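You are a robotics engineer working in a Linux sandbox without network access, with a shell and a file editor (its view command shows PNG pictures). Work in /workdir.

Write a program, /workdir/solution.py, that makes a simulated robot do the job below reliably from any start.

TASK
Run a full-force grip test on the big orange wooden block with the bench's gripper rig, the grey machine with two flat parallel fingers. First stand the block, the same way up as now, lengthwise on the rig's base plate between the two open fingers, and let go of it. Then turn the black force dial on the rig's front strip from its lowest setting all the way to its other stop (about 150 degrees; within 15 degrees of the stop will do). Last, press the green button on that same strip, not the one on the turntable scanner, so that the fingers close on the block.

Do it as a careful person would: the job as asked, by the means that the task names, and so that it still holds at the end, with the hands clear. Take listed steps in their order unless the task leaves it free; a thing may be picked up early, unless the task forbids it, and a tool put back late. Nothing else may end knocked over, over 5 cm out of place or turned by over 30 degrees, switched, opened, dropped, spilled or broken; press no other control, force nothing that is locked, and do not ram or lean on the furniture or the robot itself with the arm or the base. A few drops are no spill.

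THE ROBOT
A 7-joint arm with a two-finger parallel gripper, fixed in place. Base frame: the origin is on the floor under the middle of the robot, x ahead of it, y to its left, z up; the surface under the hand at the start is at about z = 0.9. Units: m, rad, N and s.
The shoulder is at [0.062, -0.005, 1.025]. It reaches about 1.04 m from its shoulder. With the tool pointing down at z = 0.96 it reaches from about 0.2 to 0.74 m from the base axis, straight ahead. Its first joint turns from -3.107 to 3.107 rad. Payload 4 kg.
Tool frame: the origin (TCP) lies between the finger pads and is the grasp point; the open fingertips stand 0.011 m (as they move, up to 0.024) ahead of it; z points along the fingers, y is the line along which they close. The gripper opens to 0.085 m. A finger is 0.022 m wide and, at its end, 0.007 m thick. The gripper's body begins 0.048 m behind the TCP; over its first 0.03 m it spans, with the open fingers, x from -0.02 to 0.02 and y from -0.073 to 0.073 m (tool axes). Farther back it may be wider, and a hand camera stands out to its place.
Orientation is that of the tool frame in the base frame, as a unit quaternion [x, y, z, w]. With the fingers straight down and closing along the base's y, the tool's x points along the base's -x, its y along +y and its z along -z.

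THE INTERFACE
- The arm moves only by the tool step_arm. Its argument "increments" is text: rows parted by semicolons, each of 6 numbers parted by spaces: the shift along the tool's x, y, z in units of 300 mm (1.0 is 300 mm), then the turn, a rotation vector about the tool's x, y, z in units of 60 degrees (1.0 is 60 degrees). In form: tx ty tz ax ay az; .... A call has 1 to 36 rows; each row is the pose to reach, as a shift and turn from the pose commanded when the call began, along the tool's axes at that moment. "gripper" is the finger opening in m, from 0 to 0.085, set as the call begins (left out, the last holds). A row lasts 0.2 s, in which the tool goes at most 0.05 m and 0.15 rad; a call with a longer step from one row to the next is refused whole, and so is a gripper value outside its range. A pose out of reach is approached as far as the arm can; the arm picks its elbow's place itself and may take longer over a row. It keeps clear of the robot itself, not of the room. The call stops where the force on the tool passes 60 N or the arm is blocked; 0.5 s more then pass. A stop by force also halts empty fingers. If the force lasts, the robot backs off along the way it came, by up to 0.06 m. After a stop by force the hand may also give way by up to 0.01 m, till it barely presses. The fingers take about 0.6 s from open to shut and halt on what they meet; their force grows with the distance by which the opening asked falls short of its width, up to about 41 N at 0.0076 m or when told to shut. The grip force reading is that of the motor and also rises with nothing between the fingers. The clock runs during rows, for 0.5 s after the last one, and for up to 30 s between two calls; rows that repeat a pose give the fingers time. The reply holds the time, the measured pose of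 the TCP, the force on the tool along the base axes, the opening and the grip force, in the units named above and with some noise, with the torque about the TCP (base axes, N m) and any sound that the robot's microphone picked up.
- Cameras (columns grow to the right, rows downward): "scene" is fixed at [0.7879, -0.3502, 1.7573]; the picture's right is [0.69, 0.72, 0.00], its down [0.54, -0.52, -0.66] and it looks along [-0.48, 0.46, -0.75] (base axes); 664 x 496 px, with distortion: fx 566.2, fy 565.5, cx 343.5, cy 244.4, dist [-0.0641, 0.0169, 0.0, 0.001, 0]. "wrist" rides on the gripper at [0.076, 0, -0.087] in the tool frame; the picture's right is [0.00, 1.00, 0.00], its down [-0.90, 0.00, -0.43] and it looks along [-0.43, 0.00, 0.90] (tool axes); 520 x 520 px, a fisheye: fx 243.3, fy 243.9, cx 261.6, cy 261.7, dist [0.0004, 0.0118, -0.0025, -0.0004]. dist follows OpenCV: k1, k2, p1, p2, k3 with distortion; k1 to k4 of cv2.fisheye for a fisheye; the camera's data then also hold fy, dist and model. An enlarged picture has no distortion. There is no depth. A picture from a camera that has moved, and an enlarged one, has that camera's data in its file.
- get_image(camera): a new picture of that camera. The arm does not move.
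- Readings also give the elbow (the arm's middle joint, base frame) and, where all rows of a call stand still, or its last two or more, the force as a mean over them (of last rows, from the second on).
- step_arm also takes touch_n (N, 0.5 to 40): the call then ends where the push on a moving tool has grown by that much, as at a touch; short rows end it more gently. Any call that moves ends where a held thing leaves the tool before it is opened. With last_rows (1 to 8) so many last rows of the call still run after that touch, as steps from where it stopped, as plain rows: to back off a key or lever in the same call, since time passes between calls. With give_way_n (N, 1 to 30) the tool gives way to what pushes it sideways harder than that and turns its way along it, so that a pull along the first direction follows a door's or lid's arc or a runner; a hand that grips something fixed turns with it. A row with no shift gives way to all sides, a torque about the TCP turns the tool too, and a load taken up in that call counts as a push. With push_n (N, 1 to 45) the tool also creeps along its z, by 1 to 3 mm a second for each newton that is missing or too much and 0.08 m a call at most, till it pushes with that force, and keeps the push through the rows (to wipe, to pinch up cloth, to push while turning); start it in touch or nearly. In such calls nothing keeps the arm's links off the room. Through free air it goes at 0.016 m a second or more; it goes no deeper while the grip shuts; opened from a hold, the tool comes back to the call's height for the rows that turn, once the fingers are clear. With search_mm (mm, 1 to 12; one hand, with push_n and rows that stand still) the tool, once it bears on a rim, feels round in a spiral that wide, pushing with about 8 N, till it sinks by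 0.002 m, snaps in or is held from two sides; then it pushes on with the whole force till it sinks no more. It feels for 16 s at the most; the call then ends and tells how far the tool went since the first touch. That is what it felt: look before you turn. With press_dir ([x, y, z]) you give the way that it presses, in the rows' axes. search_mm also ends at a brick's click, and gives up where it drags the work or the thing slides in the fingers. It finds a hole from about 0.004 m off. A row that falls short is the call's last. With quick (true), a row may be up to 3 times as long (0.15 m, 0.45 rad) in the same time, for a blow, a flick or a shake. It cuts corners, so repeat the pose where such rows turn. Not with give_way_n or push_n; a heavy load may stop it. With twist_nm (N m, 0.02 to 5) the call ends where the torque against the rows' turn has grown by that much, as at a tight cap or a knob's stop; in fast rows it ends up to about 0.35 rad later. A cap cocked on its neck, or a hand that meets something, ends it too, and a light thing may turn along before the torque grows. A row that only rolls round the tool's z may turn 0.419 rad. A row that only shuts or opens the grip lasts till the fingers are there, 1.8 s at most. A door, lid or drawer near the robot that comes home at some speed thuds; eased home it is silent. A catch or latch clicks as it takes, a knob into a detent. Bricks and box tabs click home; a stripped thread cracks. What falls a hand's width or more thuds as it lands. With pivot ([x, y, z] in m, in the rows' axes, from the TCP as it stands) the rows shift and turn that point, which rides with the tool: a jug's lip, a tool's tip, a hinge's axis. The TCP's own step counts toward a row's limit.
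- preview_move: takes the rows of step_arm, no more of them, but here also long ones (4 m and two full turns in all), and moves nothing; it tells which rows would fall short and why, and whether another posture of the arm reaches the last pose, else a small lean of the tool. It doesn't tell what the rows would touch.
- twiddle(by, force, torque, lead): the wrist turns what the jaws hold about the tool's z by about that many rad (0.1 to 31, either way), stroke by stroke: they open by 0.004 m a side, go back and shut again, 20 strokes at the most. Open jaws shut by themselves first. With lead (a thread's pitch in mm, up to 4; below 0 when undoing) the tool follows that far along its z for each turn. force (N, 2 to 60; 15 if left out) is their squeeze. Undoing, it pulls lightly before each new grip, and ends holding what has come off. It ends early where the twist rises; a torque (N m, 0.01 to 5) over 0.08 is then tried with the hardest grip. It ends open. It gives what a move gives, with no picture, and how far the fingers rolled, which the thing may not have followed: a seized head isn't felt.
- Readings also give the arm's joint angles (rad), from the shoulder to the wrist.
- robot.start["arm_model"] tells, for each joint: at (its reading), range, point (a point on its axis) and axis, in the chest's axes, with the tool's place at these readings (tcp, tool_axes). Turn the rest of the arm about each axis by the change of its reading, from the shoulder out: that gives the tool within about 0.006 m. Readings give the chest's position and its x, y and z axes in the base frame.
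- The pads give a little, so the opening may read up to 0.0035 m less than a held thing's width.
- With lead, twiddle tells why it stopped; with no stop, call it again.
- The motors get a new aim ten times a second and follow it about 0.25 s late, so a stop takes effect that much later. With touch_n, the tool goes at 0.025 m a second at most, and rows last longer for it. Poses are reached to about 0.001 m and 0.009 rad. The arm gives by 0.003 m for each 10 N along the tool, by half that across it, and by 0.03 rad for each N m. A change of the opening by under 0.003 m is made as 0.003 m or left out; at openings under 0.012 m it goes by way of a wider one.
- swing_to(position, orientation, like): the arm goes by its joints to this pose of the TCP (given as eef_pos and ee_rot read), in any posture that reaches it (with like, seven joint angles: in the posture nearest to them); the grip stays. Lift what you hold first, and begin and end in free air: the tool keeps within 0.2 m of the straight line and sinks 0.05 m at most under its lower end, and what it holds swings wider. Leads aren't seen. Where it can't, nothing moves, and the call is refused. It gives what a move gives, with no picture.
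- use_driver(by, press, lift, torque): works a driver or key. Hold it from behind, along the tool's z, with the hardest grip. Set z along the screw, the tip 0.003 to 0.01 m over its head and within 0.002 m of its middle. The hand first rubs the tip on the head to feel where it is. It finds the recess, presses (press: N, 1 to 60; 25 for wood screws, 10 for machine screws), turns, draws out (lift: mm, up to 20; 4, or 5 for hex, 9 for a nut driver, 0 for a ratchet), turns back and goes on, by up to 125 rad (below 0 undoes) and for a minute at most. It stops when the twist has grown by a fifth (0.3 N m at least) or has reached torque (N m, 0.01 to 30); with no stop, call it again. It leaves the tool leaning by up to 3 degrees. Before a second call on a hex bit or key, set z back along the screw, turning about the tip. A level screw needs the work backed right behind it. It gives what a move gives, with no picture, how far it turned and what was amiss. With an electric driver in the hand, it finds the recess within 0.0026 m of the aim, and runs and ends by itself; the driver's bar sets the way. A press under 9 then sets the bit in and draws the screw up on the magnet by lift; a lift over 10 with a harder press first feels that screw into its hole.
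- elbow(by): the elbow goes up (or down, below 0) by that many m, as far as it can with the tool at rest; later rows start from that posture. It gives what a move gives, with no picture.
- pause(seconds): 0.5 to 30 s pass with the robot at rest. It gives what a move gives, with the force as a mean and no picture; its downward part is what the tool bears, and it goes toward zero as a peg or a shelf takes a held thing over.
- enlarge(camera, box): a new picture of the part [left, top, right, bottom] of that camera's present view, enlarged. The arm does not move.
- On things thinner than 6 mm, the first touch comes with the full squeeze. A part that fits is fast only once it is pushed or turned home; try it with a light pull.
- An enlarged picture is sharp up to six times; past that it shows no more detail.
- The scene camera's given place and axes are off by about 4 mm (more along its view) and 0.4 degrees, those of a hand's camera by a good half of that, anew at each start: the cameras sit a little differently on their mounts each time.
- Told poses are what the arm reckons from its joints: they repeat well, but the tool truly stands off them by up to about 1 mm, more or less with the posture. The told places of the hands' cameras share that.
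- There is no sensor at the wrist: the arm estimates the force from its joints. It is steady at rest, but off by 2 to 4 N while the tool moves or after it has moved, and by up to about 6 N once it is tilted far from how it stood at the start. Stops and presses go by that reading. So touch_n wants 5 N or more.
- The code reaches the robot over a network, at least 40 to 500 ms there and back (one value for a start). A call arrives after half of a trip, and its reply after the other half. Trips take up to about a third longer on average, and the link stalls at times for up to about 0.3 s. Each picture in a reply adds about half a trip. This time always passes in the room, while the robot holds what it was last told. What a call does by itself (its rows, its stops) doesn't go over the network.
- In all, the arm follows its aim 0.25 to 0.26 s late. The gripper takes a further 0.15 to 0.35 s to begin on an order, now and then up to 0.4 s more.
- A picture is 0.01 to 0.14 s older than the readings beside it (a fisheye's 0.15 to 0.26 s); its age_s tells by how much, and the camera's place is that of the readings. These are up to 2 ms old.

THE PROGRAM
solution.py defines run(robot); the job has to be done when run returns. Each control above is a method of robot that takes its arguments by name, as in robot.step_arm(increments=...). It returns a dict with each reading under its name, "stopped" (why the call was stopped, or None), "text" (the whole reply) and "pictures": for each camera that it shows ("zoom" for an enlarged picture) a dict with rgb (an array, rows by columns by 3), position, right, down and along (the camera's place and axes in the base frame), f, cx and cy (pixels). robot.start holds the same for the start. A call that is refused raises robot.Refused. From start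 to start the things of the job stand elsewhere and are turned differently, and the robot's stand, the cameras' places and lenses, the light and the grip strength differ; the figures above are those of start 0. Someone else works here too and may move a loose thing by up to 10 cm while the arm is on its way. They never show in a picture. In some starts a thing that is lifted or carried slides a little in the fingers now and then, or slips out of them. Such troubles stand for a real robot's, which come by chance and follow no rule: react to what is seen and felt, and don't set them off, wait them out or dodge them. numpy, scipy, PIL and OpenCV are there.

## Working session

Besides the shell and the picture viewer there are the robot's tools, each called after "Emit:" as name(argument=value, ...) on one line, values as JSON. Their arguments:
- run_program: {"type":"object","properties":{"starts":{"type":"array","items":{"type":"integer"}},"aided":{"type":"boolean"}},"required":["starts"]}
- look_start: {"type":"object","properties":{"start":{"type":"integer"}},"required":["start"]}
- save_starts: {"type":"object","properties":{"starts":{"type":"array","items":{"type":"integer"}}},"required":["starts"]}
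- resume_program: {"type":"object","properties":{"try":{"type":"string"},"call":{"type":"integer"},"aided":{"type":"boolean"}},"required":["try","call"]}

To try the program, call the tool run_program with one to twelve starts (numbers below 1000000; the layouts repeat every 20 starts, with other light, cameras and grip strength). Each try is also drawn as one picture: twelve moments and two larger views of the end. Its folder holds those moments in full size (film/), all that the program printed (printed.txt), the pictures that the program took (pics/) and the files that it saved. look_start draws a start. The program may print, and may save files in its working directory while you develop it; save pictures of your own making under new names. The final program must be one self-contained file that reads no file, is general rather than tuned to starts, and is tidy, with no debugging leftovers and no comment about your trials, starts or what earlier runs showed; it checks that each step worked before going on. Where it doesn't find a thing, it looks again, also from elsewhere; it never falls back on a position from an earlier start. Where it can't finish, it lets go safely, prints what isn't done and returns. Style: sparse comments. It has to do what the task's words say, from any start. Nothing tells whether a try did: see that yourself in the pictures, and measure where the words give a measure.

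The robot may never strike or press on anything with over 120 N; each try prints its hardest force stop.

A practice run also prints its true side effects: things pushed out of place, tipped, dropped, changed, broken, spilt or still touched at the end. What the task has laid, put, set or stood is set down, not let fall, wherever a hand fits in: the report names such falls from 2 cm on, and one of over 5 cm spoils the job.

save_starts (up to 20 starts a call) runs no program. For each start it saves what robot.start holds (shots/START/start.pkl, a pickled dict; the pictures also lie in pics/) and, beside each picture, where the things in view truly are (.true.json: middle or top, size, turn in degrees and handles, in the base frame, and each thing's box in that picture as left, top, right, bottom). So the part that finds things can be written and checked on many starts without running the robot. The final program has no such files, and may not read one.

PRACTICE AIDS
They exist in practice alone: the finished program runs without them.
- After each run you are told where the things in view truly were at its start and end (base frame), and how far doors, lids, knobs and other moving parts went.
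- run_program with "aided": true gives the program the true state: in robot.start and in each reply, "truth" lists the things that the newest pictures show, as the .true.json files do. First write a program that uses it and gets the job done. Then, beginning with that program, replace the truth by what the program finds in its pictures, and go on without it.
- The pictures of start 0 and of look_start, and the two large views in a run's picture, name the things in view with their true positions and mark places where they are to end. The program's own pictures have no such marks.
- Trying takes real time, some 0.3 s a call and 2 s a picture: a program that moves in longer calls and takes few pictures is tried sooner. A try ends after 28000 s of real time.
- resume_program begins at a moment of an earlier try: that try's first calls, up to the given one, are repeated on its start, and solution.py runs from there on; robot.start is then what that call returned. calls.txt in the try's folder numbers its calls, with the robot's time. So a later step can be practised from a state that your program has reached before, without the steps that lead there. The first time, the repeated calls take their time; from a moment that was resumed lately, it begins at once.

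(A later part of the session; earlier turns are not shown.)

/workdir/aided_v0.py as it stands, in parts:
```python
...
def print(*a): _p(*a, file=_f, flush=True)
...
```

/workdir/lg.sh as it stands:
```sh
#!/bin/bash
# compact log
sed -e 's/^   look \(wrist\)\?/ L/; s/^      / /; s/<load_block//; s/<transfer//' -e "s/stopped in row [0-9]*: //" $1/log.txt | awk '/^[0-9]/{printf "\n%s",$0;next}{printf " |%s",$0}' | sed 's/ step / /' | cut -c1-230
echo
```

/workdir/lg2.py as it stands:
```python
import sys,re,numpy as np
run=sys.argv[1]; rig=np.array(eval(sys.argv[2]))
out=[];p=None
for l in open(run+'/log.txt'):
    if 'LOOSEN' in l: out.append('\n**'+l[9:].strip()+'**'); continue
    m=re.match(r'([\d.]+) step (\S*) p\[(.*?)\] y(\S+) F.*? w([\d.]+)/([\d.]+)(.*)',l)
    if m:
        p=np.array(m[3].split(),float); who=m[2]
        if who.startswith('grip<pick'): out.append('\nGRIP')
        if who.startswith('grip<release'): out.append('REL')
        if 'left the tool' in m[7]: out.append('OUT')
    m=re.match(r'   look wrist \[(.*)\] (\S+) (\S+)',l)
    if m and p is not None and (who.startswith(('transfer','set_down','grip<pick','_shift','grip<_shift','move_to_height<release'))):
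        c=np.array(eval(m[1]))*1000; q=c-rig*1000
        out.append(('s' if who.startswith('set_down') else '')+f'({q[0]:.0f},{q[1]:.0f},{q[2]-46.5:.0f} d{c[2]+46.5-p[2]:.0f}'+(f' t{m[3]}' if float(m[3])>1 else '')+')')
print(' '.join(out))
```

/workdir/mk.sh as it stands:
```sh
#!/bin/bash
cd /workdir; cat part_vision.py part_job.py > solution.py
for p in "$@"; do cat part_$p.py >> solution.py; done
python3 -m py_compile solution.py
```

```bash
cd /workdir && cat part_res.py; cat part_exp.py; ./lg.sh runs/022_start4 | head -100; python3 lg2.py runs/022_start4 "[.576,.32,.912]" | head -100
```

```text
def run(robot):
    test = GripTest(robot)
    test.rig = Rig(np.array([0.574, 0.32, 0.912]), 0.0)
    try:
        test.load_block(); print('loaded')
    except Unfinished as e:
        print('FAILED', e); test.let_go()


# practice only: loosen the grip at chosen places of the route
_PLANS = [
    [('y', -0.199, 'drag'), ('y', -0.185, 'stop'), ('y', -0.17, 'stop'), ('y', -0.12, 'stop'), ('y', -0.10, 'drag')],
    [('y', -0.215, 'drag'), ('y', -0.139, 'drag'), ('y', -0.045, 'stop'), ('x', -0.07, 'stop'), ('x', -0.04, 'drag')],
    [('y', -0.19, 'drag'), ('y', -0.16, 'drag'), ('y', -0.135, 'stop'), ('y', -0.06, 'drag'), ('x', -0.015, 'stop')],
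    [('t', -90, 'stop'), ('y', -0.125, 'stop'), ('y', -0.11, 'stop'), ('y', -0.08, 'stop'), ('y', -0.055, 'stop')],
    [('t', -90, 'drag'), ('y', -0.15, 'stop'), ('y', -0.02, 'drag'), ('x', -0.09, 'drag'), ('x', -0.06, 'stop'), ('x', -0.03, 'stop')],
]
_plan = []
_shift = GripTest.shift_block
def _shift_block(self, block, spot, yaw=None, **options):
    if _plan and yaw is not None:
        kind, at, how = _plan[0]
        a, b = self.rig.local(block.foot(block.bottom)), self.rig.local(spot)
        u, v = {'x': (a[0], b[0]), 'y': (a[1], b[1]), 't': (self.arm.yaw / DEG, yaw / DEG)}[kind]
        if kind == 't' and abs(a[1]) < 0.2 or kind == 'y' and u > at + 0.004:
            _plan.pop(0)
        elif u - 0.004 <= at < v and v - u > 0.008 and (kind != 'x' or abs(a[1]) < 0.01):
            _plan.pop(0)
            s = max(at - u, 0) / (v - u)
            y0 = self.arm.yaw
            goal = spot - about_z(yaw - y0).apply(block.foot(block.bottom) - self.arm.position)
            _shift(self, block, self.rig.at(a + s * (b - a)), y0 + s * (yaw - y0), **options)
            _log('0 LOOSEN', kind, at, how)
            self.arm.grip(0.060); self.arm.grip(BLOCK[1] - 0.005)
            return how == 'drag' and self.arm.move(goal, yaw, **options)
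    return _shift(self, block, spot, yaw, **options)
GripTest.shift_block = _shift_block
def run(robot):
    t = [t for t in robot.start['truth'] if t['name'] == 'wooden block'][0]
    k = {14: 0, 127: 1, 95: 2, 23: 3, -159: 4, 79: 0, 45: 1, 76: 2, 4: 4, 56: 3}.get(round(t['yaw']), 0)
    _plan[:] = _PLANS[k]
    test = GripTest(robot)
    try:
        test.locate_rig(); test.load_block(); print('loaded; plan', k, 'left', _plan)
    except Unfinished as e:
        print('FAILED', e, k, _plan); test.let_go()
 | L [0.401, 0.188, 0.966] 180.0 19 | find_block [395 185 957] y-3.8 p0.0 s0.74
143.3 travel<locate_block p[ 395  185 1066] y-4 F[0.2, 0.8, 0.5] w0.0851/0.0   | L [0.401, 0.188, 0.966] 180.0 19 | find_block [389 189 974] y-3.9 p0.0 s0.72 | track_block [398 187 965] y-1.0 p-16.4 s0.98
145.1 pick p[ 398  188 1066] y-1 F[0.6, 0.7, 0.7] w0.0784/0.0  
149.1 pick p[399 188 985] y-1 F[-0.2, 0.1, 0.6] w0.0784/0.1   | L [0.401, 0.188, 0.966] 180.0 19 | track_block [400 187 964] y-0.2 p-19.1 s0.97
150.6 move_to_height<pick p[399 188 984] y-1 F[-0.5, -0.1, 0.3] w0.0784/0.1  
152.1 grip<pick p[399 188 985] y-1 F[-1.3, -0.9, 1.1] w0.0614/30.7   | L [0.401, 0.188, 0.966] 180.0 19 | track_block [400 187 964] y-0.3 p-19.0 s0.99
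154.1 transfer p[ 399  188 1004] y-1 F[0.1, 0.5, -0.4] w0.055/14.9   | L [0.401, 0.188, 0.966] 179.0 19 | track_block [398 188 966] y-0.9 p-17.4 s0.90
155.7 set_down p[ 398  188 1004] y-1 F[0.2, 0.8, -0.4] w0.055/19.1  ['the force on the tool changed by as much as was aske'] | L [0.401, 0.188, 0.966] 179.0 19 | track_block [399 187 964] y-0.5 p-18.8 s0.99
157.4 set_down p[ 398  188 1004] y-1 F[-0.8, 0.2, -0.1] w0.055/19.2  ['the force on the tool changed by as much as was aske'] | L [0.4, 0.188, 0.966] 179.0 19 | track_block [398 187 964] y-0.6 p-18.6 s0.99
159.4 set_down p[ 398  187 1004] y-1 F[-1.3, -0.2, -0.1] w0.0547/19.0  ['the force on the tool changed by as much as was aske'] | L [0.4, 0.188, 0.966] 179.0 19 | track_block [398 187 964] y-0.9 p-18.5 s0.99
161.4 grip<release p[ 399  188 1004] y-1 F[-0.2, 1.0, -0.9] w0.0694/0.2  
162.8 move_to_height<release p[ 398  188 1061] y-1 F[0.5, 1.6, -0.4] w0.0694/0.1   | L [0.4, 0.188, 0.966] 179.0 19 | find_block [388 189 974] y176.1 p0.0 s0.72
165.3 travel<locate_block p[ 389  189 1083] y-4 F[-0.2, 0.7, 1.0] w0.0851/0.2   | L [0.4, 0.188, 0.966] 179.0 19 | find_block [389 189 972] y-3.7 p0.0 s0.75 | track_block [396 188 964] y-1.1 p-15.2 s0.98
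167.0 pick p[ 396  188 1083] y-1 F[0.3, 2.2, 0.8] w0.0784/0.1  
171.7 pick p[396 188 985] y-1 F[0.1, 0.2, 1.2] w0.0784/0.0   | L [0.4, 0.188, 0.966] 179.0 19 | track_block [398 187 964] y-0.8 p-18.6 s0.96
173.1 move_to_height<pick p[396 188 985] y-1 F[-0.1, 0.2, 1.3] w0.0784/0.1  
174.8 grip<pick p[396 188 985] y-1 F[-0.6, -0.7, 2.2] w0.0602/29.7   | L [0.4, 0.188, 0.966] 179.0 19 | track_block [398 188 964] y-0.8 p-18.6 s0.99
176.7 transfer p[ 397  187 1004] y-1 F[0.4, 1.9, -3.9] w0.0602/28.9   | L [0.401, 0.188, 0.984] 179.0 19 | track_block [398 187 982] y-1.2 p-16.7 s0.94
178.3 transfer p[ 396  188 1023] y-1 F[0.6, 0.3, -3.6] w0.0602/29.7   | L [0.401, 0.188, 1.004] 179.0 19 | track_block [ 399  187 1001] y-0.8 p-18.4 s0.99
180.0 transfer p[ 396  188 1041] y-1 F[-0.3, -0.2, -3.8] w0.0602/29.2   | L [0.4, 0.188, 1.022] 179.0 19 | track_block [ 398  187 1020] y-0.9 p-17.4 s0.97
181.3 transfer p[ 396  188 1047] y-1 F[-0.2, 0.0, -3.7] w0.0602/29.3   | L [0.401, 0.188, 1.028] 179.0 19 | track_block [ 399  188 1026] y-1.0 p-17.3 s0.97
185.2 transfer p[ 460  188 1046] y-1 F[-0.6, -0.1, -2.3] w0.0576/31.5   | L [0.465, 0.187, 1.025] 179.0 19 | track_block [ 462  187 1023] y-1.2 p-17.8 s0.99
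186.7 set_down p[ 460  179 1050] y-1 F[-0.1, -0.3, -2.8] w0.0576/31.3   | L [0.465, 0.179, 1.029] 179.0 19 | track_block [ 462  179 1027] y-1.3 p-18.5 s0.99
191.6 set_down p[ 461  179 1010] y-1 F[-1.3, -0.5, 3.0] w0.0576/31.0   | L [0.465, 0.179, 0.988] 179.0 19 | track_block [462 178 986] y-1.3 p-17.5 s0.98
193.2 set_down p[ 461  179 1009] y-1 F[-1.3, -0.4, 7.6] w0.0576/31.2   | L [0.465, 0.18, 0.988] 179.0 18 | track_block [462 179 986] y-1.2 p-17.0 s0.99
194.7 set_down p[ 461  180 1006] y-1 F[-1.1, -0.3, 9.7] w0.0573/30.2   | L [0.463, 0.18, 0.985] 179.0 16 | track_block [460 180 983] y-1.1 p-14.4 s0.99
197.3 grip<release p[ 461  180 1006] y-1 F[-0.4, -0.1, 0.0] w0.0691/0.0  
198.7 move_to_height<release p[ 460  179 1054] y-1 F[-0.5, 0.0, -0.4] w0.0691/0.1   | L [0.469, 0.18, 0.976] 179.0 0 | find_block [465 180 976] y178.6 p0.0 s0.97
199.9 travel<locate_block p[ 465  180 1086] y-1 F[-0.5, 0.9, 0.9] w0.0851/0.0   | L [0.469, 0.18, 0.976] 179.0 0 | find_block [465 179 977] y-1.5 p0.0 s0.96
201.1 pick p[ 465  180 1086] y-2 F[0.0, 1.4, 1.1] w0.0784/0.1  
205.4 pick p[465 179 998] y-2 F[-0.9, 0.3, -0.1] w0.0784/0.2   | L [0.469, 0.18, 0.976] 179.0 0 | track_block [466 180 974] y-1.1 p0.9 s0.93
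206.5 move_to_height<pick p[465 179 994] y-2 F[-0.7, 0.7, 0.4] w0.0784/0.1  
208.6 grip<pick p[465 179 994] y-2 F[0.0, 1.1, 0.5] w0.0557/19.4   | L [0.469, 0.179, 0.976] 178.0 0 | track_block [466 178 974] y-1.3 p0.7 s0.98
210.0 transfer p[ 465  178 1013] y-2 F[-0.1, -0.5, -2.5] w0.0557/19.8   | L [0.469, 0.178, 0.995] 178.0 0 | track_block [466 178 993] y-1.2 p0.4 s0.99
211.3 transfer p[ 465  178 1029] y-2 F[-0.7, 0.0, -2.8] w0.0557/19.9   | L [0.469, 0.178, 1.011] 178.0 0 | track_block [ 466  178 1008] y-1.2 p0.5 s0.99
212.4 transfer p[ 461  179 1028] y-2 F[-0.6, 0.2, -2.9] w0.0557/19.5   | L [0.465, 0.179, 1.01] 178.0 0 | track_block [ 462  179 1008] y-1.2 p0.8 s0.98
213.5 transfer p[ 460  178 1029] y-0 F[-0.1, 0.5, -2.5] w0.0557/19.3   | L [0.464, 0.178, 1.011] 180.0 0 | track_block [ 462  178 1009] y0.3 p0.1 s0.99
218.9 transfer p[ 461  290 1028] y-0 F[-0.5, -0.3, -3.9] w0.0557/19.6   | L [0.465, 0.29, 1.01] 180.0 0 | track_block [ 462  290 1007] y0.2 p0.9 s0.98
221.4 transfer p[ 460  321 1006] y0 F[0.3, 0.7, -3.5] w0.0557/19.2   | L [0.464, 0.321, 0.988] -180.0 0 | track_block [463 321 985] y0.4 p-0.0 s0.99
224.7 transfer p[ 517  319 1005] y-0 F[-0.5, -0.4, -2.3] w0.0557/18.7   | L [0.521, 0.319, 0.987] 180.0 0 | track_block [519 319 984] y0.0 p-0.0 s0.99
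227.8 transfer p[ 572  320 1004] y-0 F[-0.9, -0.1, -2.1] w0.0557/18.7   | L [0.576, 0.321, 0.986] 180.0 0 | track_block [574 320 984] y0.7 p0.5 s0.92
231.5 set_down p[572 321 977] y-0 F[-0.3, 0.7, -1.8] w0.0557/19.0  ['the force on the tool changed by as much as was ask'] | L [0.576, 0.321, 0.959] 180.0 0 | track_block [574 321 957] y0.3 p0.0 s0.96
233.1 grip<release p[572 321 977] y-0 F[0.1, 0.8, 0.0] w0.0691/0.1  
234.6 move_to_height<release p[ 572  321 1060] y-0 F[0.5, 0.7, -0.5] w0.0691/0.1   | L [0.576, 0.321, 0.958] 180.0 0 | find_block [573 320 959] y-0.1 p0.0 s0.98
235.8 travel<locate_block p[ 573  320 1069] y-0 F[-0.9, 0.4, -0.3] w0.0851/0.0   | L [0.576, 0.321, 0.958] 180.0 0 | find_block [573 321 960] y-0.2 p0.0 s0.98


GRIP (-175,-132,8 d28 t19) (-175,-132,8 d8 t19) s(-175,-132,8 d8 t19) s(-176,-132,8 d8 t19) s(-176,-132,8 d8 t19) REL (-176,-132,8 d-48 t19) 
GRIP (-176,-132,8 d28 t19) (-175,-132,26 d26 t19) (-175,-132,46 d28 t19) (-176,-132,64 d28 t19) (-175,-132,70 d28 t19) (-111,-133,66 d26 t19) s(-111,-141,70 d26 t19) s(-111,-141,30 d24 t19) s(-111,-140,30 d26 t18) s(-113,-140,26 d26 t16) REL (-107,-140,18 d-32) 
GRIP (-107,-141,18 d28) (-107,-142,36 d28) (-107,-142,52 d28) (-111,-141,52 d28) (-112,-142,52 d28) (-111,-30,52 d28) (-112,1,30 d28) (-55,-1,28 d28) (0,1,28 d28) s(0,1,0 d28) REL (0,1,-0 d-56)
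```

View /workdir/runs/022_start4/film.png

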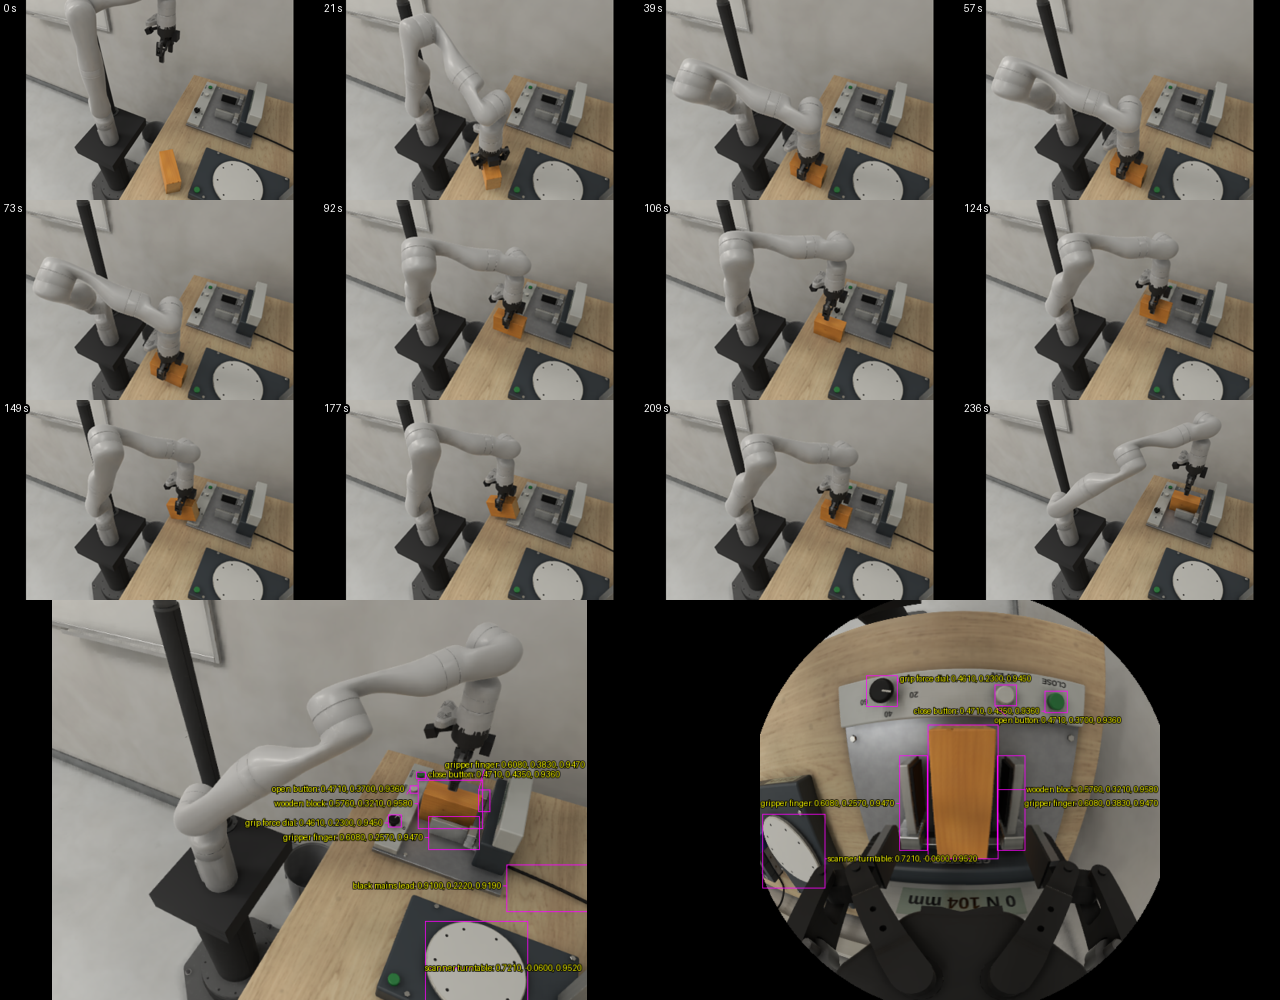

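```bash
cd /workdir && ./mk.sh && wc -l solution.py && tail -20 solution.py && python3 - <<'E'
import ast,re
src=open('solution.py').read()
t=ast.parse(src)
names=[]
for n in ast.walk(t):
    if isinstance(n,(ast.FunctionDef,ast.ClassDef)): names.append(n.name)
for n in t.body:
    if isinstance(n,ast.Assign): names+= [x.id for x in n.targets]
print([n for n in names if len(re.findall(r'\b'+n+r'\b',src))<2])
print(max(map(len,src.splitlines())))
E
cp solution.py solution_v2.py; cp part_job.py part_job_v2.py; cp part_vision.py part_vision_v2.py
```

```text
704 solution.py

    def let_go(self):
        """Sets down whatever is still held and takes the hand clear."""
        if self.holding():
            self.arm.move_to_height(self.bench_z + 0.04, step=0.003, touch_n=8)
        self.release()


def run(robot):
    test = GripTest(robot)
    steps = [('find the rig', test.locate_rig), ('stand the block in the rig', test.load_block),
             ('turn the dial to its stop', test.turn_dial), ('close the fingers', test.close_rig)]
    for index, (_, step) in enumerate(steps):
        try:
            step()
        except (Unfinished, robot.Refused) as reason:
            print(f"Not done: {', '.join(name for name, _ in steps[index:])} ({reason}).")
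            test.let_go()
            return
    print('Done: the block is in the rig, the dial is at its stop and the fingers are closed.')
['run']
102
```

Emit:
run_program(starts=[4000,4001,4002,4003,4004,4005,4006,4007,4008,4009])

```text
start 4000: the program ran to its end; ended at 226 s after 156 calls; force stops 0; side effects: none; picture: runs/023_start4000/film.png
truly, at the start (base frame, m): wooden block middle [0.488, -0.159, 0.946], turned -103.0 degrees; gripper test bed top [0.576, 0.32, 0.912], turned 180.0 degrees; grip force dial middle [0.461, 0.23, 0.945], turned to -75.0 degrees (shut -75.0, open 75.0); close button middle [0.471, 0.435, 0.936], slid to -0.0 (shut 0.0, open 0.004); open button middle [0.471, 0.37, 0.936], slid to -0.0 (shut 0.0, open 0.004)
truly, at the end (base frame, m): wooden block middle [0.575, 0.32, 0.959], turned 0.0 degrees; grip force dial middle [0.461, 0.23, 0.945], turned to 74.4 degrees (shut -75.0, open 75.0); close button middle [0.471, 0.435, 0.936], slid to -0.0 (shut 0.0, open 0.004); open button middle [0.471, 0.37, 0.936], slid to -0.0 (shut 0.0, open 0.004); gripper finger middle [0.608, 0.358, 0.947], slid to 0.0245 (shut 0.0, open 0.05); gripper finger middle [0.608, 0.281, 0.947], slid to 0.0245 (shut 0.0, open 0.05)
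truly, parts that move: grip force dial turns from -75 (shut) to 75 (open) degrees: -75 at the start, -75 to 74.4 on the way, 74.4 at the end; close button slides from 0 (shut) to 4 (open) mm: -0 at the start, -0 to 3.5 on the way, -0 at the end; open button slides from 0 (shut) to 4 (open) mm: -0 at the start, -0 to -0 on the way, -0 at the end; gripper finger slides from 0 (shut) to 50 (open) mm: 0 at the start, 0 to 24.5 on the way, 24.5 at the end; scan button slides from 0 (shut) to 4 (open) mm: -0 at the start, -0 to -0 on the way, -0 at the end; scanner turntable turns from 0 (shut) to 360 (open) degrees: 0 at the start, 0 to 0 on the way, 0 at the end
Done: the block is in the rig, the dial is at its stop and the fingers are closed.

start 4001: the program ran to its end; ended at 131 s after 78 calls; force stops 0; side effects: none; picture: runs/023_start4001/film.png
truly, at the start (base frame, m): wooden block middle [0.456, -0.163, 0.946], turned -62.0 degrees; gripper test bed top [0.526, 0.32, 0.912], turned 180.0 degrees; grip force dial middle [0.411, 0.23, 0.945], turned to -75.0 degrees (shut -75.0, open 75.0); close button middle [0.421, 0.435, 0.936], slid to -0.0 (shut 0.0, open 0.004); open button middle [0.421, 0.37, 0.936], slid to -0.0 (shut 0.0, open 0.004); gripper finger middle [0.558, 0.257, 0.947], slid to 0.0 (shut 0.0, open 0.05); gripper finger middle [0.558, 0.383, 0.947], slid to 0.0 (shut 0.0, open 0.05)
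truly, at the end (base frame, m): wooden block middle [0.525, 0.32, 0.959], turned 0.0 degrees; grip force dial middle [0.411, 0.23, 0.945], turned to 73.9 degrees (shut -75.0, open 75.0); close button middle [0.421, 0.435, 0.936], slid to -0.0 (shut 0.0, open 0.004); open button middle [0.421, 0.37, 0.936], slid to -0.0 (shut 0.0, open 0.004); gripper finger middle [0.558, 0.282, 0.947], slid to 0.0245 (shut 0.0, open 0.05); gripper finger middle [0.558, 0.358, 0.947], slid to 0.0245 (shut 0.0, open 0.05)
truly, parts that move: grip force dial turns from -75 (shut) to 75 (open) degrees: -75 at the start, -75 to 73.9 on the way, 73.9 at the end; close button slides from 0 (shut) to 4 (open) mm: -0 at the start, -0 to 3.6 on the way, -0 at the end; open button slides from 0 (shut) to 4 (open) mm: -0 at the start, -0 to -0 on the way, -0 at the end; gripper finger slides from 0 (shut) to 50 (open) mm: 0 at the start, 0 to 24.5 on the way, 24.5 at the end; scan button slides from 0 (shut) to 4 (open) mm: -0 at the start, -0 to -0 on the way, -0 at the end; scanner turntable turns from 0 (shut) to 360 (open) degrees: 0 at the start, 0 to 0 on the way, 0 at the end; left workbench drawer slides from 0 (shut) to 465 (open) mm: 0 at the start, 0 to 0 on the way, 0 at the end
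Done: the block is in the rig, the dial is at its stop and the fingers are closed.

start 4002: the program ran to its end; ended at 113 s after 75 calls; force stops 0; side effects: none; picture: runs/023_start4002/film.png
truly, at the start (base frame, m): wooden block middle [0.526, -0.097, 0.946], turned 150.0 degrees; gripper test bed top [0.626, 0.27, 0.912], turned 180.0 degrees; grip force dial middle [0.511, 0.18, 0.945], turned to -75.0 degrees (shut -75.0, open 75.0); close button middle [0.521, 0.385, 0.936], slid to -0.0 (shut 0.0, open 0.004); open button middle [0.521, 0.32, 0.936], slid to -0.0 (shut 0.0, open 0.004)
truly, at the end (base frame, m): wooden block middle [0.625, 0.27, 0.959], turned 180.0 degrees; grip force dial middle [0.511, 0.18, 0.945], turned to 73.8 degrees (shut -75.0, open 75.0); close button middle [0.521, 0.385, 0.936], slid to -0.0 (shut 0.0, open 0.004); open button middle [0.521, 0.32, 0.936], slid to -0.0 (shut 0.0, open 0.004); gripper finger middle [0.658, 0.231, 0.947], slid to 0.0245 (shut 0.0, open 0.05); gripper finger middle [0.658, 0.308, 0.947], slid to 0.0245 (shut 0.0, open 0.05)
truly, parts that move: grip force dial turns from -75 (shut) to 75 (open) degrees: -75 at the start, -75 to 73.8 on the way, 73.8 at the end; close button slides from 0 (shut) to 4 (open) mm: -0 at the start, -0 to 3.5 on the way, -0 at the end; open button slides from 0 (shut) to 4 (open) mm: -0 at the start, -0 to -0 on the way, -0 at the end; gripper finger slides from 0 (shut) to 50 (open) mm: 0 at the start, 0 to 24.5 on the way, 24.5 at the end; scan button slides from 0 (shut) to 4 (open) mm: -0 at the start, -0 to -0 on the way, -0 at the end; scanner turntable turns from 0 (shut) to 360 (open) degrees: 0 at the start, 0 to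 0 on the way, 0 at the end
Done: the block is in the rig, the dial is at its stop and the fingers are closed.

start 4003: the program ran to its end; ended at 138 s after 75 calls; force stops 0; side effects: none; picture: runs/023_start4003/film.png
truly, at the start (base frame, m): wooden block middle [0.447, -0.067, 0.946], turned 14.0 degrees; gripper test bed top [0.576, 0.32, 0.912], turned 180.0 degrees; grip force dial middle [0.461, 0.23, 0.945], turned to -75.0 degrees (shut -75.0, open 75.0); close button middle [0.471, 0.435, 0.936], slid to -0.0 (shut 0.0, open 0.004); scan button middle [0.591, -0.145, 0.951], slid to -0.0 (shut 0.0, open 0.004); scanner turntable middle [0.721, -0.06, 0.952], turned to 0.0 degrees (shut 0.0, open 360.0)
truly, at the end (base frame, m): wooden block middle [0.576, 0.32, 0.959], turned 180.0 degrees; grip force dial middle [0.461, 0.23, 0.945], turned to 75.0 degrees (shut -75.0, open 75.0); close button middle [0.471, 0.435, 0.936], slid to -0.0 (shut 0.0, open 0.004); open button middle [0.471, 0.37, 0.936], slid to -0.0 (shut 0.0, open 0.004); gripper finger middle [0.608, 0.358, 0.947], slid to 0.0245 (shut 0.0, open 0.05); gripper finger middle [0.608, 0.281, 0.947], slid to 0.0245 (shut 0.0, open 0.05)
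truly, parts that move: grip force dial turns from -75 (shut) to 75 (open) degrees: -75 at the start, -75 to 75 on the way, 75 at the end; close button slides from 0 (shut) to 4 (open) mm: -0 at the start, -0 to 3.5 on the way, -0 at the end; scan button slides from 0 (shut) to 4 (open) mm: -0 at the start, -0 to -0 on the way, -0 at the end; scanner turntable turns from 0 (shut) to 360 (open) degrees: 0 at the start, 0 to 0 on the way, 0 at the end; open button slides from 0 (shut) to 4 (open) mm: -0 at the start, -0 to -0 on the way, -0 at the end; gripper finger slides from 0 (shut) to 50 (open) mm: 0 at the start, 0 to 24.5 on the way, 24.5 at the end
Done: the block is in the rig, the dial is at its stop and the fingers are closed.

start 4004: the program ran to its end; ended at 139 s after 86 calls; force stops 0; side effects: none; picture: runs/023_start4004/film.png
truly, at the start (base frame, m): wooden block middle [0.47, -0.12, 0.946], turned 127.0 degrees; gripper test bed top [0.576, 0.32, 0.912], turned 180.0 degrees; grip force dial middle [0.461, 0.23, 0.945], turned to -75.0 degrees (shut -75.0, open 75.0); close button middle [0.471, 0.435, 0.936], slid to -0.0 (shut 0.0, open 0.004); open button middle [0.471, 0.37, 0.936], slid to -0.0 (shut 0.0, open 0.004)
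truly, at the end (base frame, m): wooden block middle [0.576, 0.32, 0.959], turned 180.0 degrees; grip force dial middle [0.461, 0.23, 0.945], turned to 75.0 degrees (shut -75.0, open 75.0); close button middle [0.471, 0.435, 0.936], slid to -0.0 (shut 0.0, open 0.004); open button middle [0.471, 0.37, 0.936], slid to -0.0 (shut 0.0, open 0.004); gripper finger middle [0.608, 0.281, 0.947], slid to 0.0245 (shut 0.0, open 0.05); gripper finger middle [0.608, 0.358, 0.947], slid to 0.0245 (shut 0.0, open 0.05)
truly, parts that move: grip force dial turns from -75 (shut) to 75 (open) degrees: -75 at the start, -75 to 75 on the way, 75 at the end; close button slides from 0 (shut) to 4 (open) mm: -0 at the start, -0 to 3.5 on the way, -0 at the end; open button slides from 0 (shut) to 4 (open) mm: -0 at the start, -0 to -0 on the way, -0 at the end; gripper finger slides from 0 (shut) to 50 (open) mm: 0 at the start, 0 to 24.5 on the way, 24.5 at the end; scan button slides from 0 (shut) to 4 (open) mm: -0 at the start, -0 to -0 on the way, -0 at the end; scanner turntable turns from 0 (shut) to 360 (open) degrees: 0 at the start, 0 to 0 on the way, 0 at the end
Done: the block is in the rig, the dial is at its stop and the fingers are closed.

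start 4005: the program ran to its end; ended at 149 s after 84 calls; force stops 0; side effects: none; picture: runs/023_start4005/film.png
truly, at the start (base frame, m): wooden block middle [0.421, -0.081, 0.946], turned -72.0 degrees; gripper test bed top [0.526, 0.32, 0.912], turned 180.0 degrees; grip force dial middle [0.411, 0.23, 0.945], turned to -75.0 degrees (shut -75.0, open 75.0); close button middle [0.421, 0.435, 0.936], slid to -0.0 (shut 0.0, open 0.004); gripper finger middle [0.558, 0.257, 0.947], slid to 0.0 (shut 0.0, open 0.05); open button middle [0.421, 0.37, 0.936], slid to -0.0 (shut 0.0, open 0.004); gripper finger middle [0.558, 0.383, 0.947], slid to 0.0 (shut 0.0, open 0.05); scanner turntable middle [0.671, -0.06, 0.952], turned to 0.0 degrees (shut 0.0, open 360.0); scan button middle [0.541, -0.145, 0.951], slid to -0.0 (shut 0.0, open 0.004)
truly, at the end (base frame, m): wooden block middle [0.526, 0.32, 0.959], turned 0.0 degrees; grip force dial middle [0.411, 0.23, 0.945], turned to 73.7 degrees (shut -75.0, open 75.0); close button middle [0.421, 0.435, 0.936], slid to -0.0 (shut 0.0, open 0.004); open button middle [0.421, 0.37, 0.936], slid to -0.0 (shut 0.0, open 0.004); gripper finger middle [0.558, 0.281, 0.947], slid to 0.0245 (shut 0.0, open 0.05); gripper finger middle [0.558, 0.358, 0.947], slid to 0.0245 (shut 0.0, open 0.05)
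truly, parts that move: grip force dial turns from -75 (shut) to 75 (open) degrees: -75 at the start, -75 to 73.7 on the way, 73.7 at the end; close button slides from 0 (shut) to 4 (open) mm: -0 at the start, -0 to 3.5 on the way, -0 at the end; gripper finger slides from 0 (shut) to 50 (open) mm: 0 at the start, 0 to 24.5 on the way, 24.5 at the end; open button slides from 0 (shut) to 4 (open) mm: -0 at the start, -0 to -0 on the way, -0 at the end; scanner turntable turns from 0 (shut) to 360 (open) degrees: 0 at the start, 0 to 0 on the way, 0 at the end; scan button slides from 0 (shut) to 4 (open) mm: -0 at the start, -0 to -0 on the way, -0 at the end
Done: the block is in the rig, the dial is at its stop and the fingers are closed.

start 4006: the program ran to its end; ended at 123 s after 75 calls; force stops 0; side effects: none; picture: runs/023_start4006/film.png
truly, at the start (base frame, m): wooden block middle [0.485, 0.048, 0.946], turned 4.0 degrees; gripper test bed top [0.576, 0.27, 0.912], turned 180.0 degrees; grip force dial middle [0.461, 0.18, 0.945], turned to -75.0 degrees (shut -75.0, open 75.0); close button middle [0.471, 0.385, 0.936], slid to -0.0 (shut 0.0, open 0.004); gripper finger middle [0.608, 0.207, 0.947], slid to 0.0 (shut 0.0, open 0.05); scanner turntable middle [0.721, -0.11, 0.952], turned to 0.0 degrees (shut 0.0, open 360.0); open button middle [0.471, 0.32, 0.936], slid to -0.0 (shut 0.0, open 0.004)
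truly, at the end (base frame, m): wooden block middle [0.575, 0.27, 0.959], turned 0.0 degrees; grip force dial middle [0.461, 0.18, 0.945], turned to 75.0 degrees (shut -75.0, open 75.0); close button middle [0.471, 0.385, 0.936], slid to -0.0 (shut 0.0, open 0.004); open button middle [0.471, 0.32, 0.936], slid to -0.0 (shut 0.0, open 0.004); gripper finger middle [0.608, 0.231, 0.947], slid to 0.0245 (shut 0.0, open 0.05); gripper finger middle [0.608, 0.308, 0.947], slid to 0.0245 (shut 0.0, open 0.05)
truly, parts that move: grip force dial turns from -75 (shut) to 75 (open) degrees: -75 at the start, -75 to 75 on the way, 75 at the end; close button slides from 0 (shut) to 4 (open) mm: -0 at the start, -0 to 3.6 on the way, -0 at the end; gripper finger slides from 0 (shut) to 50 (open) mm: 0 at the start, 0 to 24.5 on the way, 24.5 at the end; scanner turntable turns from 0 (shut) to 360 (open) degrees: 0 at the start, 0 to 0 on the way, 0 at the end; open button slides from 0 (shut) to 4 (open) mm: -0 at the start, -0 to -0 on the way, -0 at the end; scan button slides from 0 (shut) to 4 (open) mm: -0 at the start, -0 to -0 on the way, -0 at the end
Done: the block is in the rig, the dial is at its stop and the fingers are closed.

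start 4007: the program ran to its end; ended at 135 s after 81 calls; force stops 0; side effects: none; picture: runs/023_start4007/film.png
truly, at the start (base frame, m): wooden block middle [0.454, -0.015, 0.946], turned 56.0 degrees; gripper test bed top [0.526, 0.27, 0.912], turned 180.0 degrees; grip force dial middle [0.411, 0.18, 0.945], turned to -75.0 degrees (shut -75.0, open 75.0); close button middle [0.421, 0.385, 0.936], slid to -0.0 (shut 0.0, open 0.004); scan button middle [0.541, -0.195, 0.951], slid to -0.0 (shut 0.0, open 0.004); scanner turntable middle [0.671, -0.11, 0.952], turned to 0.0 degrees (shut 0.0, open 360.0); gripper finger middle [0.558, 0.207, 0.947], slid to 0.0 (shut 0.0, open 0.05)
truly, at the end (base frame, m): wooden block middle [0.526, 0.27, 0.959], turned 180.0 degrees; grip force dial middle [0.411, 0.18, 0.945], turned to 75.0 degrees (shut -75.0, open 75.0); close button middle [0.421, 0.385, 0.936], slid to -0.0 (shut 0.0, open 0.004); open button middle [0.421, 0.32, 0.936], slid to -0.0 (shut 0.0, open 0.004); gripper finger middle [0.558, 0.231, 0.947], slid to 0.0245 (shut 0.0, open 0.05); gripper finger middle [0.558, 0.308, 0.947], slid to 0.0245 (shut 0.0, open 0.05)
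truly, parts that move: grip force dial turns from -75 (shut) to 75 (open) degrees: -75 at the start, -75 to 75 on the way, 75 at the end; close button slides from 0 (shut) to 4 (open) mm: -0 at the start, -0 to 3.5 on the way, -0 at the end; scan button slides from 0 (shut) to 4 (open) mm: -0 at the start, -0 to -0 on the way, -0 at the end; scanner turntable turns from 0 (shut) to 360 (open) degrees: 0 at the start, 0 to 0 on the way, 0 at the end; gripper finger slides from 0 (shut) to 50 (open) mm: 0 at the start, 0 to 24.5 on the way, 24.5 at the end; open button slides from 0 (shut) to 4 (open) mm: -0 at the start, -0 to -0 on the way, -0 at the end
Done: the block is in the rig, the dial is at its stop and the fingers are closed.

start 4008: the program ran to its end; ended at 164 s after 98 calls; force stops 0; side effects: none; picture: runs/023_start4008/film.png
truly, at the start (base frame, m): wooden block middle [0.542, -0.045, 0.946], turned -11.0 degrees; gripper test bed top [0.626, 0.32, 0.912], turned 180.0 degrees; grip force dial middle [0.511, 0.23, 0.945], turned to -75.0 degrees (shut -75.0, open 75.0); close button middle [0.521, 0.435, 0.936], slid to -0.0 (shut 0.0, open 0.004); scan button middle [0.641, -0.145, 0.951], slid to -0.0 (shut 0.0, open 0.004)
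truly, at the end (base frame, m): wooden block middle [0.625, 0.32, 0.959], turned 0.0 degrees; grip force dial middle [0.511, 0.23, 0.945], turned to 75.0 degrees (shut -75.0, open 75.0); close button middle [0.521, 0.435, 0.936], slid to -0.0 (shut 0.0, open 0.004); open button middle [0.521, 0.37, 0.936], slid to -0.0 (shut 0.0, open 0.004); gripper finger middle [0.658, 0.358, 0.947], slid to 0.0245 (shut 0.0, open 0.05); gripper finger middle [0.658, 0.282, 0.947], slid to 0.0245 (shut 0.0, open 0.05); left workbench drawer middle [0.602, 0.029, 0.776], slid to 0.0 (shut 0.0, open 0.465)
truly, parts that move: grip force dial turns from -75 (shut) to 75 (open) degrees: -75 at the start, -75 to 75 on the way, 75 at the end; close button slides from 0 (shut) to 4 (open) mm: -0 at the start, -0 to 3.4 on the way, -0 at the end; scan button slides from 0 (shut) to 4 (open) mm: -0 at the start, -0 to -0 on the way, -0 at the end; open button slides from 0 (shut) to 4 (open) mm: -0 at the start, -0 to -0 on the way, -0 at the end; gripper finger slides from 0 (shut) to 50 (open) mm: 0 at the start, 0 to 24.5 on the way, 24.5 at the end; left workbench drawer slides from 0 (shut) to 465 (open) mm: 0 at the start, 0 to 0 on the way, 0 at the end; scanner turntable turns from 0 (shut) to 360 (open) degrees: 0 at the start, 0 to 0 on the way, 0 at the end
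Done: the block is in the rig, the dial is at its stop and the fingers are closed.

start 4009: the program ran to its end; ended at 129 s after 75 calls; force stops 0; side effects: none; picture: runs/023_start4009/film.png
truly, at the start (base frame, m): wooden block middle [0.554, -0.1, 0.946], turned -116.0 degrees; gripper test bed top [0.626, 0.27, 0.912], turned 180.0 degrees; grip force dial middle [0.511, 0.18, 0.945], turned to -75.0 degrees (shut -75.0, open 75.0); close button middle [0.521, 0.385, 0.936], slid to -0.0 (shut 0.0, open 0.004); open button middle [0.521, 0.32, 0.936], slid to -0.0 (shut 0.0, open 0.004); gripper finger middle [0.658, 0.207, 0.947], slid to 0.0 (shut 0.0, open 0.05); gripper finger middle [0.658, 0.333, 0.947], slid to 0.0 (shut 0.0, open 0.05)
truly, at the end (base frame, m): wooden block middle [0.626, 0.27, 0.958], turned 0.0 degrees; grip force dial middle [0.511, 0.18, 0.945], turned to 73.7 degrees (shut -75.0, open 75.0); close button middle [0.521, 0.385, 0.936], slid to -0.0 (shut 0.0, open 0.004); open button middle [0.521, 0.32, 0.936], slid to -0.0 (shut 0.0, open 0.004); gripper finger middle [0.658, 0.308, 0.947], slid to 0.0245 (shut 0.0, open 0.05); gripper finger middle [0.658, 0.231, 0.947], slid to 0.0245 (shut 0.0, open 0.05)
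truly, parts that move: grip force dial turns from -75 (shut) to 75 (open) degrees: -75 at the start, -75 to 73.7 on the way, 73.7 at the end; close button slides from 0 (shut) to 4 (open) mm: -0 at the start, -0 to 3.5 on the way, -0 at the end; open button slides from 0 (shut) to 4 (open) mm: -0 at the start, -0 to -0 on the way, -0 at the end; gripper finger slides from 0 (shut) to 50 (open) mm: 0 at the start, 0 to 24.5 on the way, 24.5 at the end; scan button slides from 0 (shut) to 4 (open) mm: -0 at the start, -0 to -0 on the way, -0 at the end; scanner turntable turns from 0 (shut) to 360 (open) degrees: 0 at the start, 0 to 0 on the way, 0 at the end
Done: the block is in the rig, the dial is at its stop and the fingers are closed.
```

```bash
cd /workdir && cat after.py && python3 after.py runs/023_* ; cut -c1-200 runs/023_start4000/calls.txt | head -130
```

```text
import sys,glob,json,numpy as np
from PIL import Image
from multiprocessing import Pool
import solution as S
def one(run):
    out=[]
    for j in sorted(glob.glob(run+'/pics/*_wrist.json'))[1:]:
        p=json.load(open(j)); p={k:(np.array(v) if isinstance(v,list) else v) for k,v in p.items()}
        p['rgb']=np.array(Image.open(j[:-4]+'png').convert('RGB'))
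        y=p['right']; z=0.9026*p['along']-0.4305*p['down']; x=np.cross(y,z)
        tcp=p['position']-0.076*x+0.087*z
        if tcp[2]>1.047:
            if not out or out[-1]!='|': out.append('|')
            continue
        yaw=S.heading(-x)
        b=S.track_block(S.View(p),S.Block(tcp+(0.026-S.BLOCK[2]/2)*S.UP,yaw))
        out.append('?' if b is None else f'{(b.centre[2]+S.BLOCK[2]/2-tcp[2])*1000:.0f}'+(f'p{b.pitch/S.DEG:.0f}' if abs(b.pitch)>4*S.DEG else ''))
    return run[5:]+' '+' '.join(out)
if __name__=='__main__':
    for l in Pool(4).map(one,sys.argv[1:]): print(l)
023_start4000 | 21 24 24 24 23 -14 -14 | 20 23 23 -14 -14 | 20 24 24 -13 -13 | 20 23 23 23 23 23 23 23 24 -13 -12 | 19 24 24 24 24 24 24 24 24 24 24 21 21 21 22 22 | ? ? |
023_start4001 | 22 25 25 24 24 25 24 24 24 24 24 24 24 24 24 24 24 25 25 | ? ? |
023_start4002 | 21 26 26 26 26 26 26 25 26 26 26 26 25 25 26 26 26 | ? ? |
023_start4003 | 25 25 25 25 25 26 26 26 26 26 26 26 26 25 25 25 26 26 | ? ? |
023_start4004 | ? | 25 25 25 25 25 25 25 25 25 25 25 25 25 25 25 25 25 26 26 | ? ? |
023_start4005 | ? | 20 24 24 24 24 24 25 25 24 25 25 25 25 24 24 24 25 25 | ? ? |
023_start4006 | 22 25 25 25 25 25 24 24 24 24 24 24 24 24 25 25 | ? ? |
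023_start4007 | ? | 24 25 25 25 25 26 26 25 25 25 25 25 25 25 25 26 26 | ? ? |
023_start4008 | 20 22 23 23 22 22 22 -17 -17 | 21 22 22 22 22 22 22 22 22 22 22 22 22 22 23 23 -33 -30 | ? ? |
023_start4009 | 15 19 19 19 19 20 20 20 20 20 20 20 20 20 19 20 21 21 | ? ? |
1 2.8 s swing_to
2 3.0 s get_image
3 5.4 s step_arm
4 5.6 s get_image
5 6.0 s get_image
6 6.6 s get_image
7 10.8 s step_arm
8 11.0 s get_image
9 12.8 s step_arm
10 17.7 s step_arm
11 17.9 s get_image
12 19.2 s step_arm
13 21.1 s step_arm
14 21.4 s get_image
15 22.8 s step_arm
16 23.0 s get_image
17 24.5 s step_arm
18 24.7 s get_image
19 26.8 s step_arm
20 27.0 s get_image
21 31.8 s step_arm
22 32.0 s get_image
23 33.6 s step_arm
24 33.8 s get_image
25 36.0 s step_arm
26 37.5 s step_arm
27 37.8 s get_image
28 39.1 s step_arm
29 39.3 s get_image
30 40.7 s step_arm
31 45.1 s step_arm
32 45.4 s get_image
33 46.7 s step_arm
34 48.8 s step_arm
35 49.0 s get_image
36 50.5 s step_arm
37 50.7 s get_image
38 52.9 s step_arm
39 53.1 s get_image
40 54.8 s step_arm
41 55.0 s get_image
42 57.0 s step_arm
43 58.5 s step_arm
44 58.7 s get_image
45 60.1 s step_arm
46 60.3 s get_image
47 62.1 s step_arm
48 66.6 s step_arm
49 66.8 s get_image
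50 68.1 s step_arm
51 70.0 s step_arm
52 70.2 s get_image
53 71.7 s step_arm
54 71.9 s get_image
55 74.0 s step_arm
56 74.2 s get_image
57 76.0 s step_arm
58 76.2 s get_image
59 78.1 s step_arm
60 79.6 s step_arm
61 79.9 s get_image
62 81.3 s step_arm
63 81.5 s get_image
64 82.8 s step_arm
65 87.3 s step_arm
66 87.5 s get_image
67 88.8 s step_arm
68 90.7 s step_arm
69 90.9 s get_image
70 92.4 s step_arm
71 92.6 s get_image
72 94.1 s step_arm
73 94.3 s get_image
74 95.6 s step_arm
75 95.8 s get_image
76 97.1 s step_arm
77 97.3 s get_image
78 101.0 s step_arm
79 101.3 s get_image
80 105.0 s step_arm
81 105.2 s get_image
82 109.0 s step_arm
83 109.2 s get_image
84 112.9 s step_arm
85 113.1 s get_image
86 114.6 s step_arm
87 114.9 s get_image
88 116.8 s step_arm
89 118.3 s step_arm
90 118.5 s get_image
91 120.2 s step_arm
92 120.5 s get_image
93 121.8 s step_arm
94 126.3 s step_arm
95 126.5 s get_image
96 127.8 s step_arm
97 129.6 s step_arm
98 129.8 s get_image
99 131.3 s step_arm
100 131.5 s get_image
101 133.0 s step_arm
102 133.2 s get_image
103 134.5 s step_arm
104 134.7 s get_image
105 136.0 s step_arm
106 136.2 s get_image
107 137.5 s step_arm
108 137.8 s get_image
109 141.5 s step_arm
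110 141.7 s get_image
111 143.2 s step_arm
112 143.4 s get_image
113 144.7 s step_arm
114 144.9 s get_image
115 148.1 s step_arm
116 148.3 s get_image
117 151.8 s step_arm
118 152.0 s get_image
119 154.6 s step_arm
120 154.8 s get_image
121 158.2 s step_arm
122 158.4 s get_image
123 161.7 s step_arm
124 161.9 s get_image
125 165.5 s step_arm
126 165.8 s get_image
127 167.6 s step_arm
128 169.3 s step_arm
129 169.5 s get_image
130 170.9 s step_arm
```

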